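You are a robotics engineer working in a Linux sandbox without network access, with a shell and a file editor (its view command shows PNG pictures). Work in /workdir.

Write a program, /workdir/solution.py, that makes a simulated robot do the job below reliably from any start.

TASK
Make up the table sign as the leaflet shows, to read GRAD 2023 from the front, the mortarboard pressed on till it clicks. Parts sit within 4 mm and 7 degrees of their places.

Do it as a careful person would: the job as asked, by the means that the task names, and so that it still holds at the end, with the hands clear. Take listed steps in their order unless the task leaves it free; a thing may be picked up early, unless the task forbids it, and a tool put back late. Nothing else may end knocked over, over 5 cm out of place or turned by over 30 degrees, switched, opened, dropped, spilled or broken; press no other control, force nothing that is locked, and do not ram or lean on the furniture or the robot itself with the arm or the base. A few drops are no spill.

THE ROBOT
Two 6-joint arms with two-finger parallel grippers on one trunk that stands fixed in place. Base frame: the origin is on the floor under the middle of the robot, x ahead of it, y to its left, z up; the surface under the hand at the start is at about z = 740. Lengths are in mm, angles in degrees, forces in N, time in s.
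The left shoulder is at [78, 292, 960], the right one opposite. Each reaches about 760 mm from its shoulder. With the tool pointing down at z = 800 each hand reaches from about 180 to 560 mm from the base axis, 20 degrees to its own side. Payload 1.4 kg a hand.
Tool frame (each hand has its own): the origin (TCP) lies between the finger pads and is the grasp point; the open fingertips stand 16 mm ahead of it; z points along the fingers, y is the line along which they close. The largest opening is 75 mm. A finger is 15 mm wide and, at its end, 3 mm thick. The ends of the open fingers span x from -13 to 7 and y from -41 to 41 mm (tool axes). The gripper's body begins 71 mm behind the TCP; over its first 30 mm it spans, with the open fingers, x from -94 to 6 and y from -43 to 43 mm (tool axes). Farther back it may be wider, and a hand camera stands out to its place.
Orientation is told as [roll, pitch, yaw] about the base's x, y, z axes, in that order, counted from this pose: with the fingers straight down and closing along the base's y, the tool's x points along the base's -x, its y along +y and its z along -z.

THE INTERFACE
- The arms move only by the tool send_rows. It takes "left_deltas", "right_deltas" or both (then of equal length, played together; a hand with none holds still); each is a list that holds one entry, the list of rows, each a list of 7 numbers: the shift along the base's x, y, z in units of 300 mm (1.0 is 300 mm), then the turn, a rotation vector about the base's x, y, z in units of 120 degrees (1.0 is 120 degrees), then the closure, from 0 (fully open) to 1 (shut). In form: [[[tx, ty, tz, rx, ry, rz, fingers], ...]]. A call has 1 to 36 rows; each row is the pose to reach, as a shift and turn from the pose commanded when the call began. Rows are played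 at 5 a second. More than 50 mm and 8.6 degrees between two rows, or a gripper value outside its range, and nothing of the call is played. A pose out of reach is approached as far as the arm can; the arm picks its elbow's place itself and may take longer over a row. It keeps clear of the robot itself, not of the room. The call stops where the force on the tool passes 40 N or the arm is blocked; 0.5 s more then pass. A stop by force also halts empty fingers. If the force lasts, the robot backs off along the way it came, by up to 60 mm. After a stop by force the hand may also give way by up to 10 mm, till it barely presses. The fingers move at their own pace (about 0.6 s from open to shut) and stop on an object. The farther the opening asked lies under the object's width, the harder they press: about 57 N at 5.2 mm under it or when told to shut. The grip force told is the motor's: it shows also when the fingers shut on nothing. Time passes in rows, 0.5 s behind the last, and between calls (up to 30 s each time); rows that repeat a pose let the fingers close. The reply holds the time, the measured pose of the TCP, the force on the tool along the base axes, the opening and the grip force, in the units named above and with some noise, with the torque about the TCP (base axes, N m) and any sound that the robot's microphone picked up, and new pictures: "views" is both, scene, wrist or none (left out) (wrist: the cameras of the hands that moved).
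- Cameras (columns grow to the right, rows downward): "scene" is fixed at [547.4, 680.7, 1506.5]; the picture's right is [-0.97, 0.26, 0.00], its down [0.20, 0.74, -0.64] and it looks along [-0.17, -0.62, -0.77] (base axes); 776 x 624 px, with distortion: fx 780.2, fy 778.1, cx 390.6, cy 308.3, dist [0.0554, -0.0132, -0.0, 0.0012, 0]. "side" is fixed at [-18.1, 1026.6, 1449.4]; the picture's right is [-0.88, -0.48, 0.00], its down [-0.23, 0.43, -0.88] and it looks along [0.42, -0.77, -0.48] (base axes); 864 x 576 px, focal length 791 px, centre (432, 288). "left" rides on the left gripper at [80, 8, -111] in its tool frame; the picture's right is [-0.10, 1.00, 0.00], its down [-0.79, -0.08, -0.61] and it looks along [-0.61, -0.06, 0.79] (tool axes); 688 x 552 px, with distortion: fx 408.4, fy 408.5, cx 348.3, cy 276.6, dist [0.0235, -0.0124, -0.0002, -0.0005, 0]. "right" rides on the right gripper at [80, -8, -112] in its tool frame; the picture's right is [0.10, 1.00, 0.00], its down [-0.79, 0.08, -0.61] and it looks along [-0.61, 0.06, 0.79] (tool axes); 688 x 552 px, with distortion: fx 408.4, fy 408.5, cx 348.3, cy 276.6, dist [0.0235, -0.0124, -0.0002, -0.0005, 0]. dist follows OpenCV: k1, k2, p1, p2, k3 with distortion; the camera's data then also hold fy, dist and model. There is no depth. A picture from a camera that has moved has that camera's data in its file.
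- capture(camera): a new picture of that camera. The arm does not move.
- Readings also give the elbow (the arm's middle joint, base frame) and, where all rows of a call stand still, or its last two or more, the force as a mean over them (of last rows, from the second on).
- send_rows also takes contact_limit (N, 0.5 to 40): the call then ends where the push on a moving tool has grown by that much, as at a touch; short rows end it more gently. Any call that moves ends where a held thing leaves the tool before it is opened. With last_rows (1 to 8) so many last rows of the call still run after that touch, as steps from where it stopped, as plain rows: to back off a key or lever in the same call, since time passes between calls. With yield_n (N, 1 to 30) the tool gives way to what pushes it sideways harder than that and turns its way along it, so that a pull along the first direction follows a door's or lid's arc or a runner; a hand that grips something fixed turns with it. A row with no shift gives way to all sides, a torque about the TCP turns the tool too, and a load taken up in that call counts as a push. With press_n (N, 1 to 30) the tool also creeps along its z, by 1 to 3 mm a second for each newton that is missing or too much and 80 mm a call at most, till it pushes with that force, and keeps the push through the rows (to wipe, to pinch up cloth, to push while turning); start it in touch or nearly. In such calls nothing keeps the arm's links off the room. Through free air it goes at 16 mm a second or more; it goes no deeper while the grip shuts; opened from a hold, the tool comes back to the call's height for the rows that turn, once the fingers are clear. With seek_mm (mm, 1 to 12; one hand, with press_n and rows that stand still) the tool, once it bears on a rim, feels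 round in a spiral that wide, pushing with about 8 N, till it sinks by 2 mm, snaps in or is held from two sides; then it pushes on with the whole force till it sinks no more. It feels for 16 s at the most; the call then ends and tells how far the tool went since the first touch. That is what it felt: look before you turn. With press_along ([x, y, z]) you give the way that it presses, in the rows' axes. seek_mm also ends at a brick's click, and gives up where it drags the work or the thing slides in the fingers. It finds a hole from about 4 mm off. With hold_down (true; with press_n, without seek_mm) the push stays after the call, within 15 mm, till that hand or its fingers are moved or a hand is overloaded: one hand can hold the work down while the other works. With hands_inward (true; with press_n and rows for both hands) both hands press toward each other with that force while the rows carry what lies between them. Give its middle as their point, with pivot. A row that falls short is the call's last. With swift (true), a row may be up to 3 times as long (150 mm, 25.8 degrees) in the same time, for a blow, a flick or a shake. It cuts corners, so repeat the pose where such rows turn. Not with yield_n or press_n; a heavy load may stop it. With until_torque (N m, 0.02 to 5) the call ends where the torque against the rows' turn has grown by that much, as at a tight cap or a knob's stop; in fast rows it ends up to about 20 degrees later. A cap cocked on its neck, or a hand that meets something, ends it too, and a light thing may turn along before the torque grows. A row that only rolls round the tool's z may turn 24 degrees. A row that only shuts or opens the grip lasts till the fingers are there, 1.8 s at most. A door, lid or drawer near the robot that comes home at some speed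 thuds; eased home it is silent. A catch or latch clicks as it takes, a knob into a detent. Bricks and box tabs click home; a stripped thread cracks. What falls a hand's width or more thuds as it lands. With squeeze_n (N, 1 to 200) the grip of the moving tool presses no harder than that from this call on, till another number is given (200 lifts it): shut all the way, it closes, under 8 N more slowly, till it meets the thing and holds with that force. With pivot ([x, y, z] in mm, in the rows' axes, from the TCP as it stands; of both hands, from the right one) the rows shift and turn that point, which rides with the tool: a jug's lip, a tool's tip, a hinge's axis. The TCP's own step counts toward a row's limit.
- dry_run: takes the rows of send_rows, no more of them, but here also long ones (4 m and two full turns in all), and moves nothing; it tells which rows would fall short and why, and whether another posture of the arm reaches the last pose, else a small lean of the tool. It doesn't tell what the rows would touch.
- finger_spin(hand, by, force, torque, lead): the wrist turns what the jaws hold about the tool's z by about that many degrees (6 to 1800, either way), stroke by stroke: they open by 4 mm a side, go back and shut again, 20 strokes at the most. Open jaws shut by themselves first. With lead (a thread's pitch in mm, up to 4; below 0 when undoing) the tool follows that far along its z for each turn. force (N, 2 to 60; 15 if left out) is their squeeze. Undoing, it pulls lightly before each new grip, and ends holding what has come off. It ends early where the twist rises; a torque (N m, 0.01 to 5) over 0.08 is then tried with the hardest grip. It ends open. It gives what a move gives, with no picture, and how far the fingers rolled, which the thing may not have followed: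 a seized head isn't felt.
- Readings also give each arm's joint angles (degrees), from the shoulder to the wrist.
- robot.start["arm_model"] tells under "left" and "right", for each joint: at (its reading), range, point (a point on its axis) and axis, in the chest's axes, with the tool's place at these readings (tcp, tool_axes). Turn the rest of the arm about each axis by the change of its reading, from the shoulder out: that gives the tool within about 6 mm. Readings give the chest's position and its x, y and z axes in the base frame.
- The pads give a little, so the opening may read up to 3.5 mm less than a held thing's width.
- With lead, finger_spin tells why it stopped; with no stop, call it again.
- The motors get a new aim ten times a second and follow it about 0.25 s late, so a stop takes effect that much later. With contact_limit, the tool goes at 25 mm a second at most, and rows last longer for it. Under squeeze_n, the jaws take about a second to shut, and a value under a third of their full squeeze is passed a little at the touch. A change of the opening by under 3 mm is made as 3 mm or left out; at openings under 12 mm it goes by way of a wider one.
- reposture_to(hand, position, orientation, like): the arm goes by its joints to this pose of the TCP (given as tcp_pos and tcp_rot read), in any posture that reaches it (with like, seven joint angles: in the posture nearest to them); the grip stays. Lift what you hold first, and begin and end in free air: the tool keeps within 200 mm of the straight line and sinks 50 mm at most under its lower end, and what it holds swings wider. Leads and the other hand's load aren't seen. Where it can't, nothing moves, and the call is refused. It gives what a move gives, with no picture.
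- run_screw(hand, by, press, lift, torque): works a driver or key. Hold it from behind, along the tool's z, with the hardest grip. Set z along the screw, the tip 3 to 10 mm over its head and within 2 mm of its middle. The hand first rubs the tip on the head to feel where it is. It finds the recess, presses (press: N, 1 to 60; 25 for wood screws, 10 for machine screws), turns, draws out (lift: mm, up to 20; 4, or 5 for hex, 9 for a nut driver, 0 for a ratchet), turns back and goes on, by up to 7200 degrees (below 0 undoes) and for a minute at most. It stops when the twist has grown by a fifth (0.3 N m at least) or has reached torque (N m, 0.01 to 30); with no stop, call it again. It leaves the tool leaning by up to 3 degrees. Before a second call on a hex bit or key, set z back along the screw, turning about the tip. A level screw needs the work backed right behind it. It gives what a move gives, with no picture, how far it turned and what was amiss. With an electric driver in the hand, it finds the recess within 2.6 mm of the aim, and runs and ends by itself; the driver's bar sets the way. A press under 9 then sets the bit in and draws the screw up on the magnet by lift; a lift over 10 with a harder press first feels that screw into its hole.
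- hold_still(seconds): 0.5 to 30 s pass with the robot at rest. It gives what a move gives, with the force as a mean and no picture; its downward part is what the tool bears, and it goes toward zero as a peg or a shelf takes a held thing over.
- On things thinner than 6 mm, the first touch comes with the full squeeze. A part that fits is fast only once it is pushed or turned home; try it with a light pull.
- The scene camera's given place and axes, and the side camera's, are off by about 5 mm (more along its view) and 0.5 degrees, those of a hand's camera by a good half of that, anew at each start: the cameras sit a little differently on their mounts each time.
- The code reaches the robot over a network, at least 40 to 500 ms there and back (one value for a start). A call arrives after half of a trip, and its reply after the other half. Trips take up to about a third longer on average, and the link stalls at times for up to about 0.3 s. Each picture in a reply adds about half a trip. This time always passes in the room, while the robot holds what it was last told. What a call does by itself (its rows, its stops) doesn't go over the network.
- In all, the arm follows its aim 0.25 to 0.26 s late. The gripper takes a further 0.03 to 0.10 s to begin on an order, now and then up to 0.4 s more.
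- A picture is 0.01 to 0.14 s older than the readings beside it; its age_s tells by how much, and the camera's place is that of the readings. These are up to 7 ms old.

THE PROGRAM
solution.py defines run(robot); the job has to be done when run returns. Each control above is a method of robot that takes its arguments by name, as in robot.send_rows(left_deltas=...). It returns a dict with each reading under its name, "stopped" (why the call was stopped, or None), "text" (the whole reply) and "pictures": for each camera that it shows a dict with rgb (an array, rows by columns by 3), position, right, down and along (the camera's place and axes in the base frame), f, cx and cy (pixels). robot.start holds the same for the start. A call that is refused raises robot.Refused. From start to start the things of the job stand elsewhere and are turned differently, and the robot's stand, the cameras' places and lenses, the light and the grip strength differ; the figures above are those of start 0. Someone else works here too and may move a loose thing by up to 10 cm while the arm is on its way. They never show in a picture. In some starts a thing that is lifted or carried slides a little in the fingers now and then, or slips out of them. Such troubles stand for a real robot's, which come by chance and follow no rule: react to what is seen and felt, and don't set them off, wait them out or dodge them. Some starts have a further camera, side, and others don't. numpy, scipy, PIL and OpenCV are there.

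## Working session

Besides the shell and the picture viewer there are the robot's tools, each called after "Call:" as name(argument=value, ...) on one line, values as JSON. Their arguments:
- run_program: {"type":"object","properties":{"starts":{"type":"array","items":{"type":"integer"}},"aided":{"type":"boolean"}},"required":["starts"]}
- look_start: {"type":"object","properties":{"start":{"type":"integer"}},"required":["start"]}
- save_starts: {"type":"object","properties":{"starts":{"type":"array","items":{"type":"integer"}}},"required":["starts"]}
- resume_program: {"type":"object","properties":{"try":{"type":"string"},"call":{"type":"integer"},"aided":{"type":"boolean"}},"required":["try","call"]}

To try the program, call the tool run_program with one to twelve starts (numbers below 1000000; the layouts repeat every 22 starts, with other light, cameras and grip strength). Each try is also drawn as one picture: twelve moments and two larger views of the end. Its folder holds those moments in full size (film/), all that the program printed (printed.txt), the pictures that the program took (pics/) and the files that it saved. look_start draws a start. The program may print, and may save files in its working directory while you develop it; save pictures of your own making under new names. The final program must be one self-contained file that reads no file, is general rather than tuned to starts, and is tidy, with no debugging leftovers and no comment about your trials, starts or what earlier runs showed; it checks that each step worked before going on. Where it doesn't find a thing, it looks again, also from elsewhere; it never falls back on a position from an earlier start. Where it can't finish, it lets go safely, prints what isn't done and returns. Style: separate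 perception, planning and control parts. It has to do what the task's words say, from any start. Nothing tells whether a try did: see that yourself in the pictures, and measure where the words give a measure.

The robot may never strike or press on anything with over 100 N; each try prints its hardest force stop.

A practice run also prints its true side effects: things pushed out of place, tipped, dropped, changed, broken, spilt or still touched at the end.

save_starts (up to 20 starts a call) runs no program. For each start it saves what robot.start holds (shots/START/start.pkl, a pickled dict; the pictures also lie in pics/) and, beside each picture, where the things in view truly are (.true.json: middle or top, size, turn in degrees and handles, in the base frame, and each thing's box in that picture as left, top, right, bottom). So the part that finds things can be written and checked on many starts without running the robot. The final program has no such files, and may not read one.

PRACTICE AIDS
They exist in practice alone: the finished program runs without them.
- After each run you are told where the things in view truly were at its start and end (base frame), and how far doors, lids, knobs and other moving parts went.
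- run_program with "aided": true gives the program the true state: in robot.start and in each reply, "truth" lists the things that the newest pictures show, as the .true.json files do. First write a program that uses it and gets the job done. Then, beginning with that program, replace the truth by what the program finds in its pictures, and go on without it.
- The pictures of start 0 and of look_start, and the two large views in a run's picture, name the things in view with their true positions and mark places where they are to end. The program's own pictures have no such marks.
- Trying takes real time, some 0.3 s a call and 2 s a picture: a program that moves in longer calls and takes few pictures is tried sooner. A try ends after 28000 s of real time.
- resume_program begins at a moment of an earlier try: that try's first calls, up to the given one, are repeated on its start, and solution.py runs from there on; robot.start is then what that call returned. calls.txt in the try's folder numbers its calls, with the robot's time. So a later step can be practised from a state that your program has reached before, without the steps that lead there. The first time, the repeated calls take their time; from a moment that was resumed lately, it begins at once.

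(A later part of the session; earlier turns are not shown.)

View /workdir/dev/m.png

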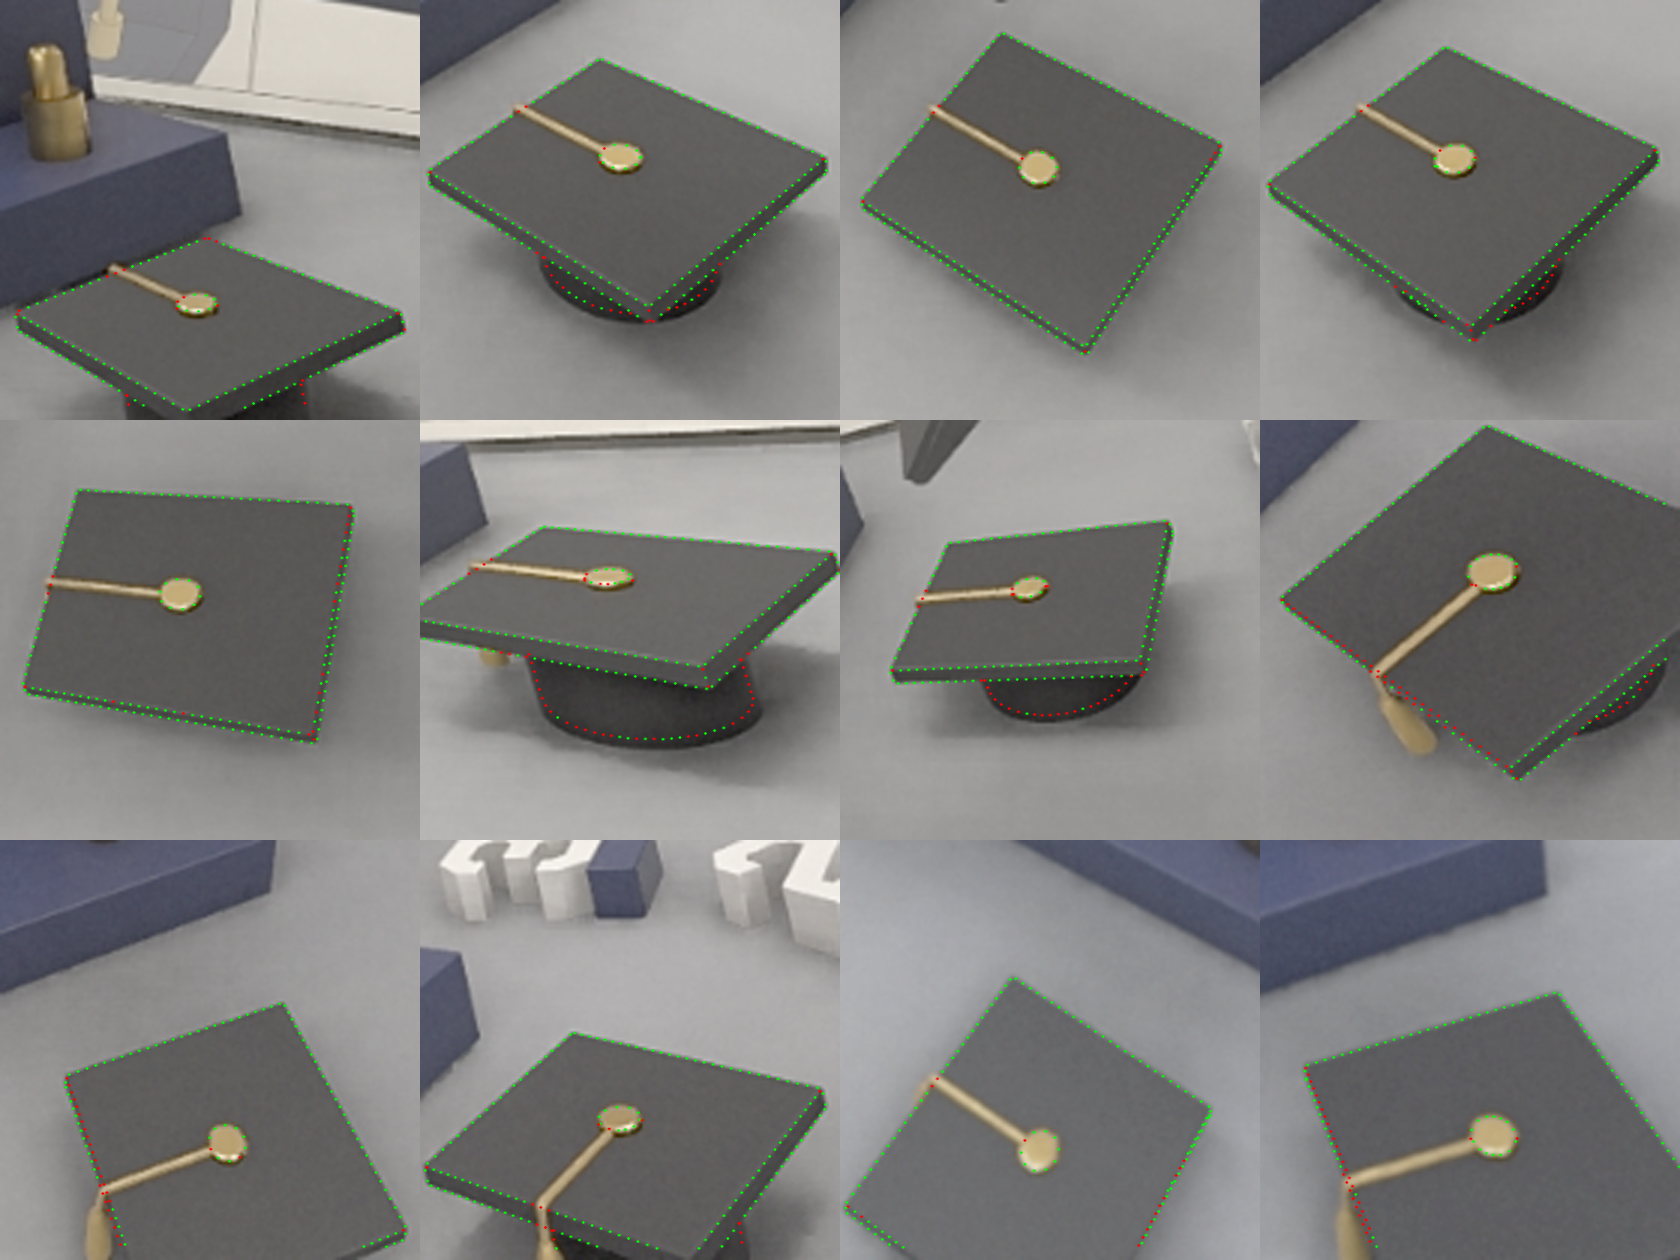

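```bash
cd /workdir; ls; wc -l src/*.py dev/*.py; cat src/a_geometry.py src/b_shapes.py
```

```text
dev
pics
runs
shots
solution.py
src
start0
   173 src/a_geometry.py
   211 src/b_shapes.py
   188 src/c_robot.py
   293 src/d_vision.py
   407 src/e_world.py
    26 dev/exlib.py
    44 dev/explore.py
    21 dev/fit_arm.py
    46 dev/fit_cap.py
    61 dev/fit_glyph.py
    71 dev/fit_grip.py
    40 dev/fit_plinth.py
   172 dev/fitcore.py
    51 dev/kin.py
    33 dev/lib.py
    12 dev/mont.py
    34 dev/reg_arm.py
    10 dev/reg_fr.py
    21 dev/t1.py
    11 dev/t2.py
    12 dev/t3.py
    29 dev/t4.py
    20 dev/t5.py
    23 dev/t6.py
    17 dev/t7.py
    15 dev/t_cal.py
    16 dev/t_find.py
    15 dev/tab.py
  2072 total
"""Make up the GRAD 2023 table sign.

The plinth is slid round to face the robot. Each character is picked up by its foot, passed
to the other hand, which takes it by its faces, and stood in its slot. The mortarboard is set
on its peg and pressed home. Every reach is guided by the hand cameras.

Lengths are in mm, angles in degrees, and a pose is a 4 x 4 matrix in the base frame.
"""
import collections
import functools
import itertools

import cv2
import numpy as np
from scipy import ndimage
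from scipy.spatial.transform import Rotation

# ======================================================================================
# Geometry
# ======================================================================================

HANDS = ("left", "right")
TABLE_Z = 740.0
RAD = np.pi / 180
X, Y, Z = np.eye(3)


def other(hand):
    return "right" if hand == "left" else "left"


def side_of(hand):
    return 1.0 if hand == "left" else -1.0


def wrap(angle):
    return (angle + 180.0) % 360.0 - 180.0


def unit(v):
    return v / np.maximum(np.linalg.norm(v, axis=-1, keepdims=True), 1e-9)


def pose(rotation=None, position=(0.0, 0.0, 0.0)):
    T = np.eye(4)
    if rotation is not None:
        T[:3, :3] = rotation
    T[:3, 3] = position
    return T


def shift(x=0.0, y=0.0, z=0.0):
    return pose(None, (x, y, z))


def turn(vector):
    """The pose that turns by a rotation vector."""
    return pose(cv2.Rodrigues(np.asarray(vector, float) * RAD)[0])


def axis_turn(axis, angle):
    """The pose that turns about a base axis; an array of angles gives a stack of poses."""
    angle = np.asarray(angle, float) * RAD
    T = np.tile(np.eye(4), angle.shape + (1, 1))
    i, j = (axis + 1) % 3, (axis + 2) % 3
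    T[..., i, i] = T[..., j, j] = np.cos(angle)
    T[..., j, i] = np.sin(angle)
    T[..., i, j] = -T[..., j, i]
    return T


def rot_x(angle):
    return axis_turn(0, angle)


def rot_y(angle):
    return axis_turn(1, angle)


def rot_z(angle):
    return axis_turn(2, angle)


def inverse(T):
    return np.linalg.inv(T)


def apply(T, points):
    """Points moved by a pose, or by each of a stack of poses."""
    offset = T[:3, 3] if T.ndim == 2 else T[:, None, :3, 3]
    return points @ np.swapaxes(T[..., :3, :3], -1, -2) + offset


def rotation_vector(R):
    return Rotation.from_matrix(R[:3, :3]).as_rotvec() / RAD


def nudged(T, step):
    """T shifted by step[:3] and turned about its own origin by step[3:], in the outer axes."""
    return pose(turn(step[3:])[:3, :3] @ T[:3, :3], T[:3, 3] + step[:3])


def difference(T, start):
    """The step for which nudged(start, step) is T."""
    return np.r_[T[:3, 3] - start[:3, 3], rotation_vector(T[:3, :3] @ start[:3, :3].T)]


def apart(T, start):
    """The distance and the angle between two poses."""
    step = difference(T, start)
    return np.linalg.norm(step[:3]), np.linalg.norm(step[3:])


def between(start, end, share):
    return nudged(start, share * difference(end, start))


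def heading(v):
    return np.arctan2(v[1], v[0]) / RAD


def cross_matrix(v):
    return np.array([[0, -v[2], v[1]], [v[2], 0, -v[0]], [-v[1], v[0], 0.0]])


def lever(offset):
    """Maps a step about one point to the same step about a point that lies offset from it."""
    A = np.eye(6)
    A[:3, 3:] = -cross_matrix(offset) * RAD
    return A


def in_axes(T):
    """Maps a step given in the axes of T to the outer axes."""
    return np.kron(np.eye(2), T[:3, :3])


def box_distance(points, low, high):
    gap = np.maximum(np.asarray(low) - points, points - np.asarray(high))
    return np.linalg.norm(np.maximum(gap, 0), axis=-1) + np.minimum(gap.max(axis=-1), 0)


def cylinder_distance(points, centre, radius, low, high):
    """Distance to a cylinder that stands along z."""
    radial = np.hypot(points[..., 0] - centre[0], points[..., 1] - centre[1])
    return box_distance(np.stack([radial, points[..., 2]], -1), (-radius, low), (radius, high))


def rod_distance(points, start, end, radius):
    axis = np.subtract(end, start)
    share = np.clip((points - start) @ axis / max(axis @ axis, 1e-9), 0, 1)
    return np.linalg.norm(points - start - share[..., None] * axis, axis=-1) - radius


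def lattice(low, high, step):
    """Points that fill a box from corner to corner, at most a step apart."""
    axes = [np.linspace(a, b, int(np.ceil((b - a) / step)) + 1) for a, b in zip(low, high)]
    return np.stack(np.meshgrid(*axes, indexing="ij"), -1).reshape(-1, len(axes))


def shell(low, high, step):
    """The points of a lattice that lie on the faces of its box."""
    points = lattice(low, high, step)
    return points[box_distance(points, low, high) > -1e-6]


def circle(centre, radius, corners=20):
    angles = np.arange(corners) * 2 * np.pi / corners
    return np.c_[np.cos(angles), np.sin(angles)] * radius + centre


def rectangle(x0, y0, x1, y1):
    return np.array([(x0, y0), (x1, y0), (x1, y1), (x0, y1)], float)


# ======================================================================================
# Models: the parts of the kit
# ======================================================================================

GOLD, WHITE, NAVY, BLACK = range(4)
CREASE, FOLD, SMOOTH = range(3)

FOOT = 15.0
HALF_THICKNESS = 8.0
LOWER_TIER, UPPER_TIER = 24.0, 78.0
PEG = (104.0, -36.0)
POST_TOP, PIN_TOP = 40.0, 53.5
BOARD, BOARD_LOW, BOARD_TOP, BUTTON_TOP, CROWN = 27.0, 16.5, 20.5, 22.0, 17.0

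# Outlines over the foot, seen from the front, with the matter on their left.
OUTLINES = {
    "G": [[(-14.5, 15), (14.5, 15), (26, 26.8), (26, 53.4), (-2.8, 53.4), (-2.8, 41.3),
           (14, 41.3), (14, 31.6), (9.5, 27), (-9.5, 27), (-14, 31.6), (-14, 70.4), (-9.3, 75),
           (9.3, 75), (14, 70.4), (14, 60.5), (26, 60.5), (26, 75.1), (14.5, 87), (-14.5, 87),
           (-26, 75.1), (-26, 26.8)]],
    "R": [[(-26, 15), (-14, 15), (-14, 43.8), (5.7, 43.8), (14, 36.2), (14, 15), (26, 15),
           (26, 41.6), (18.9, 48.1), (26, 54.6), (26, 75.2), (14.6, 87), (-26, 87)],
          [(-14, 55.8), (-14, 75), (9.5, 75), (14, 70.1), (14, 59.6), (9.9, 55.8)]],
    "A": [[(-26, 15), (-14, 15), (-14, 40.2), (14, 40.2), (14, 15), (26, 15), (26, 70.1),
           (10.7, 87), (-10.7, 87), (-26, 70.1)],
          [(-14, 52.2), (-14, 65.6), (-5.4, 75), (5.4, 75), (14, 65.6), (14, 52.2)]],
    "D": [[(-26, 15), (10.5, 15), (26, 30.5), (26, 71.5), (10.5, 87), (-26, 87)],
          [(-14, 27), (-14, 75), (5.6, 75), (14, 66.6), (14, 35.4), (5.6, 27)]],
    "2": [[(-18, 15), (18, 15), (18, 24), (-9, 24), (-9, 27.6), (18, 43.2), (18, 56.6), (10, 65),
           (-10, 65), (-18, 56.6), (-18, 47.8), (-9, 47.8), (-9, 53.1), (-6.1, 56), (6.1, 56),
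           (9, 53.1), (9, 48.4), (-18, 32.8)]],
    "0": [[(-10, 15), (10, 15), (18, 23.5), (18, 56.5), (10, 65), (-10, 65), (-18, 56.5),
           (-18, 23.5)],
          [(-9, 27), (-9, 53), (-6.1, 56), (6.1, 56), (9, 53), (9, 27), (6.1, 24), (-6.1, 24)]],
    "3": [[(-10, 15), (10, 15), (18, 23.5), (18, 37), (15, 40), (18, 43), (18, 56.5), (10, 65),
           (-10, 65), (-18, 56.5), (-18, 49.5), (-9, 49.5), (-9, 53.1), (-6.1, 56), (6.1, 56),
           (9, 53.1), (9, 47.1), (6, 44.5), (-6, 44.5), (-6, 35.5), (6, 35.5), (9, 33), (9, 27),
           (6.1, 24), (-6.1, 24), (-9, 27), (-9, 30.5), (-18, 30.5), (-18, 23.5)]],
}

# The leaflet's steps in their order: the kind of part, and its seat in the plinth's frame.
# That frame lies under the plinth's middle; x runs along the rows and y to the back.
SEATS = ([(kind, shift(-99 + 66 * i, 30, UPPER_TIER - FOOT)) for i, kind in enumerate("GRAD")]
         + [(kind, shift(-109 + 50 * i, -30, LOWER_TIER - FOOT)) for i, kind in enumerate("2023")]
         + [("cap", shift(*PEG, POST_TOP))])


class Shape:
    """A rigid body: its edges, its distance function, its paint and the ways it can rest.

    An edge is a row of two ends, the normals of its two faces, its kind and its rounding.
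    """

    def __init__(self, low, high, distance, edges=(), paint=None, rests=(np.eye(4),)):
        self.low, self.high = np.array(low, float), np.array(high, float)
        self.centre = (self.low + self.high) / 2
        self.radius = np.linalg.norm(self.high - self.centre)
        self.distance, self.edges, self.paint, self.rests = distance, np.array(edges), paint, rests

    def grain(self):
        return max(2.0, self.radius / 35)

    def surface(self):
        """Points all over the body, with their normals."""
        points = lattice(self.low - 0.3, self.high + 0.3, 0.7 * self.grain)
        gap = self.distance(points)
        near = abs(gap) < 0.4 * self.grain
        points, gap = points[near], gap[near]
        normals = unit(np.stack([self.distance(points + 0.3 * axis)
                                 - self.distance(points - 0.3 * axis) for axis in (X, Y, Z)], 1))
        return points - gap[:, None] * normals, normals

    def paints(self):
        return self.paint(self.surface[0])

    def hull(self):
        return shell(self.low, self.high, self.radius / 4)

    def resting(self, turned, x=0.0, y=0.0):
        """The pose, turned as given, in which the body lies on the table with its middle at x, y."""
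        T = pose(turned[:3, :3])
        middle = apply(T, self.centre)
        return shift(x - middle[0], y - middle[1], TABLE_Z - apply(T, self.hull)[:, 2].min()) @ T


def prism_edges(outline, low, high, rounding=0.0, smooth=False, ends=(-1, 1)):
    """The edges of an outline that is drawn out along z."""
    edges = []
    sides = np.roll(outline, -1, 0) - outline
    normals = np.c_[unit(sides[:, ::-1] * (1, -1)), np.zeros(len(sides))]
    for i, (corner, side) in enumerate(zip(outline, sides)):
        for end in ends:
            z = low if end < 0 else high
            edges.append(np.r_[corner, z, corner + side, z, end * Z, normals[i], CREASE, rounding])
        convex = np.cross(normals[i - 1], normals[i])[2] > 0
        kind = SMOOTH if smooth else CREASE if convex else FOLD
        edges.append(np.r_[corner, low, corner, high, normals[i - 1], normals[i], kind,
                           rounding * (kind == CREASE)])
    return edges


def turned_edges(T, edges):
    edges = np.array(edges)
    vectors = edges[:, :12].reshape(-1, 3) @ T[:3, :3].T
    return list(np.c_[vectors.reshape(-1, 12), edges[:, 12:]])


def character_shape(kind, rounding=1.0):
    """A letter or numeral that stands on its foot at the origin and faces -y."""
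    outlines = [np.array(outline, float) for outline in OUTLINES[kind]]
    half, height = outlines[0].max(0)
    foot = np.array([(1.5 - half, 0), (half - 1.5, 0), (half, 1.5), (half, FOOT), (-half, FOOT),
                     (-half, 1.5)])
    edges = [edge for outline in outlines + [foot]
             for edge in prism_edges(outline, -HALF_THICKNESS, HALF_THICKNESS, rounding)]

    margin, scale = np.array([60.0, 40.0]), 4
    face = np.zeros((170 * scale, 120 * scale), np.uint8)
    for polygons in (outlines, [foot]):
        cv2.fillPoly(face, [np.round((p + margin) * scale).astype(np.int32) for p in polygons], 1)
    field = (ndimage.distance_transform_edt(1 - face) - ndimage.distance_transform_edt(face)
             + face) / scale

    def distance(points):
        cells = (points[..., [2, 0]] + margin[::-1]) * scale
        across = ndimage.map_coordinates(field, np.moveaxis(cells, -1, 0), order=1, mode="nearest")
        through = abs(points[..., 1]) - HALF_THICKNESS
        return (np.hypot(np.maximum(across, 0), np.maximum(through, 0))
                + np.minimum(np.maximum(across, through), 0))

    colour = GOLD if kind.isalpha() else WHITE
    rests = (rot_x(-90), rot_x(90), np.eye(4), rot_y(90), rot_y(-90), rot_y(180))
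    return Shape((-half, -HALF_THICKNESS, 0), (half, HALF_THICKNESS, height), distance,
                 turned_edges(rot_x(90), edges),
                 lambda points: np.where(points[:, 2] < FOOT + 0.1, NAVY, colour), rests)


def cap_shape():
    """The mortarboard, standing on its crown with the tassel toward -y."""
    edges = (prism_edges(rectangle(-BOARD, -BOARD, BOARD, BOARD), BOARD_LOW, BOARD_TOP, 0.9)
             + prism_edges(circle((0, 0), CROWN), 0, BOARD_LOW, smooth=True, ends=(-1,))
             + prism_edges(circle((0, 0), 4.0, 10), BOARD_TOP, BUTTON_TOP, smooth=True, ends=(1,)))
    cord = [((0, -4, 21), (0, -28, 21), 0.9), ((0, -28.5, 13), (0, -28.5, 5), 2.5)]

    def trim(points):
        return np.minimum.reduce([cylinder_distance(points, (0, 0), 4.0, BOARD_TOP, BUTTON_TOP)]
                                 + [rod_distance(points, *rod) for rod in cord])

    def distance(points):
        board = box_distance(points, (-BOARD, -BOARD, BOARD_LOW), (BOARD, BOARD, BOARD_TOP))
        return np.minimum.reduce([board, cylinder_distance(points, (0, 0), CROWN, 0, BOARD_TOP),
                                  trim(points)])

    return Shape((-BOARD, -BOARD - 4, 0), (BOARD, BOARD + 4, BUTTON_TOP), distance, edges,
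                 lambda points: np.where(trim(points) < 0.3, GOLD, BLACK), (np.eye(4), rot_x(180)))


def plinth_shape(rounding=1.0):
    """The stepped plinth with its eight slots and its peg."""
    profile = np.array([(-60, 2), (60, 2), (60, UPPER_TIER), (0, UPPER_TIER), (0, LOWER_TIER),
                        (-60, LOWER_TIER)], float)
    edges = turned_edges(pose(np.c_[Y, Z, X]), prism_edges(profile, -145, 145, rounding))
    edges += prism_edges(circle(PEG, 9), LOWER_TIER, POST_TOP, smooth=True)
    edges += prism_edges(circle(PEG, 5, 12), POST_TOP, PIN_TOP - 2, smooth=True, ends=())
    slots = []
    for kind, seat in SEATS[:8]:
        size = np.array([max(OUTLINES[kind][0])[0] + 0.3, HALF_THICKNESS + 0.3])
        middle, floor = seat[:2, 3], seat[2, 3]
        slots.append((np.r_[middle - size, floor], np.r_[middle + size, floor + FOOT + 5]))
        for inward, a, b in zip((Y, -X, -Y, X), range(4), (1, 2, 3, 0)):
            slope = unit(inward + Z)
            for grow, z, faces, kind in ((1, FOOT, (Z, slope), CREASE), (0, 0, (Z, inward), FOLD),
                                         (0, FOOT - 1, (slope, inward), CREASE)):
                corners = rectangle(*(middle - size - grow), *(middle + size + grow))
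                edges.append(np.r_[corners[a], floor + z, corners[b], floor + z, *faces, kind, 0])
    lows, highs = np.array(slots).transpose(1, 0, 2)

    def peg(points):
        return np.minimum(cylinder_distance(points, PEG, 9, LOWER_TIER, POST_TOP),
                          cylinder_distance(points, PEG, 4.8, LOWER_TIER, PIN_TOP))

    def distance(points):
        gap = np.minimum(box_distance(points, (-145, -60, 2), (145, 60, LOWER_TIER)),
                         box_distance(points, (-145, 0, 2), (145, 60, UPPER_TIER)))
        near = gap < 9
        gap[near] = np.maximum(gap[near], -box_distance(points[near, None], lows, highs).min(-1))
        return np.minimum(gap, peg(points))

    return Shape((-145, -60, 0), (145, 60, UPPER_TIER), distance, edges,
                 lambda points: np.where(peg(points) < 0.5, GOLD, NAVY))


def leaflet_shape():
    """The leaflet's stand: its lower edge lies along y, and it leans back toward +x."""
    def distance(points):
        board = box_distance(apply(rot_y(-30), points), (0, -210, 0), (2, 210, 297))
        return np.minimum(board, box_distance(points, (0, -210, 0), (190, 210, 2)))

    return Shape((0, -210, 0), (190, 210, 260), distance)


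@functools.lru_cache(None)
def shape_of(kind):
    makers = {"plinth": plinth_shape, "cap": cap_shape, "leaflet": leaflet_shape}
    return makers[kind]() if kind in makers else character_shape(kind)
```

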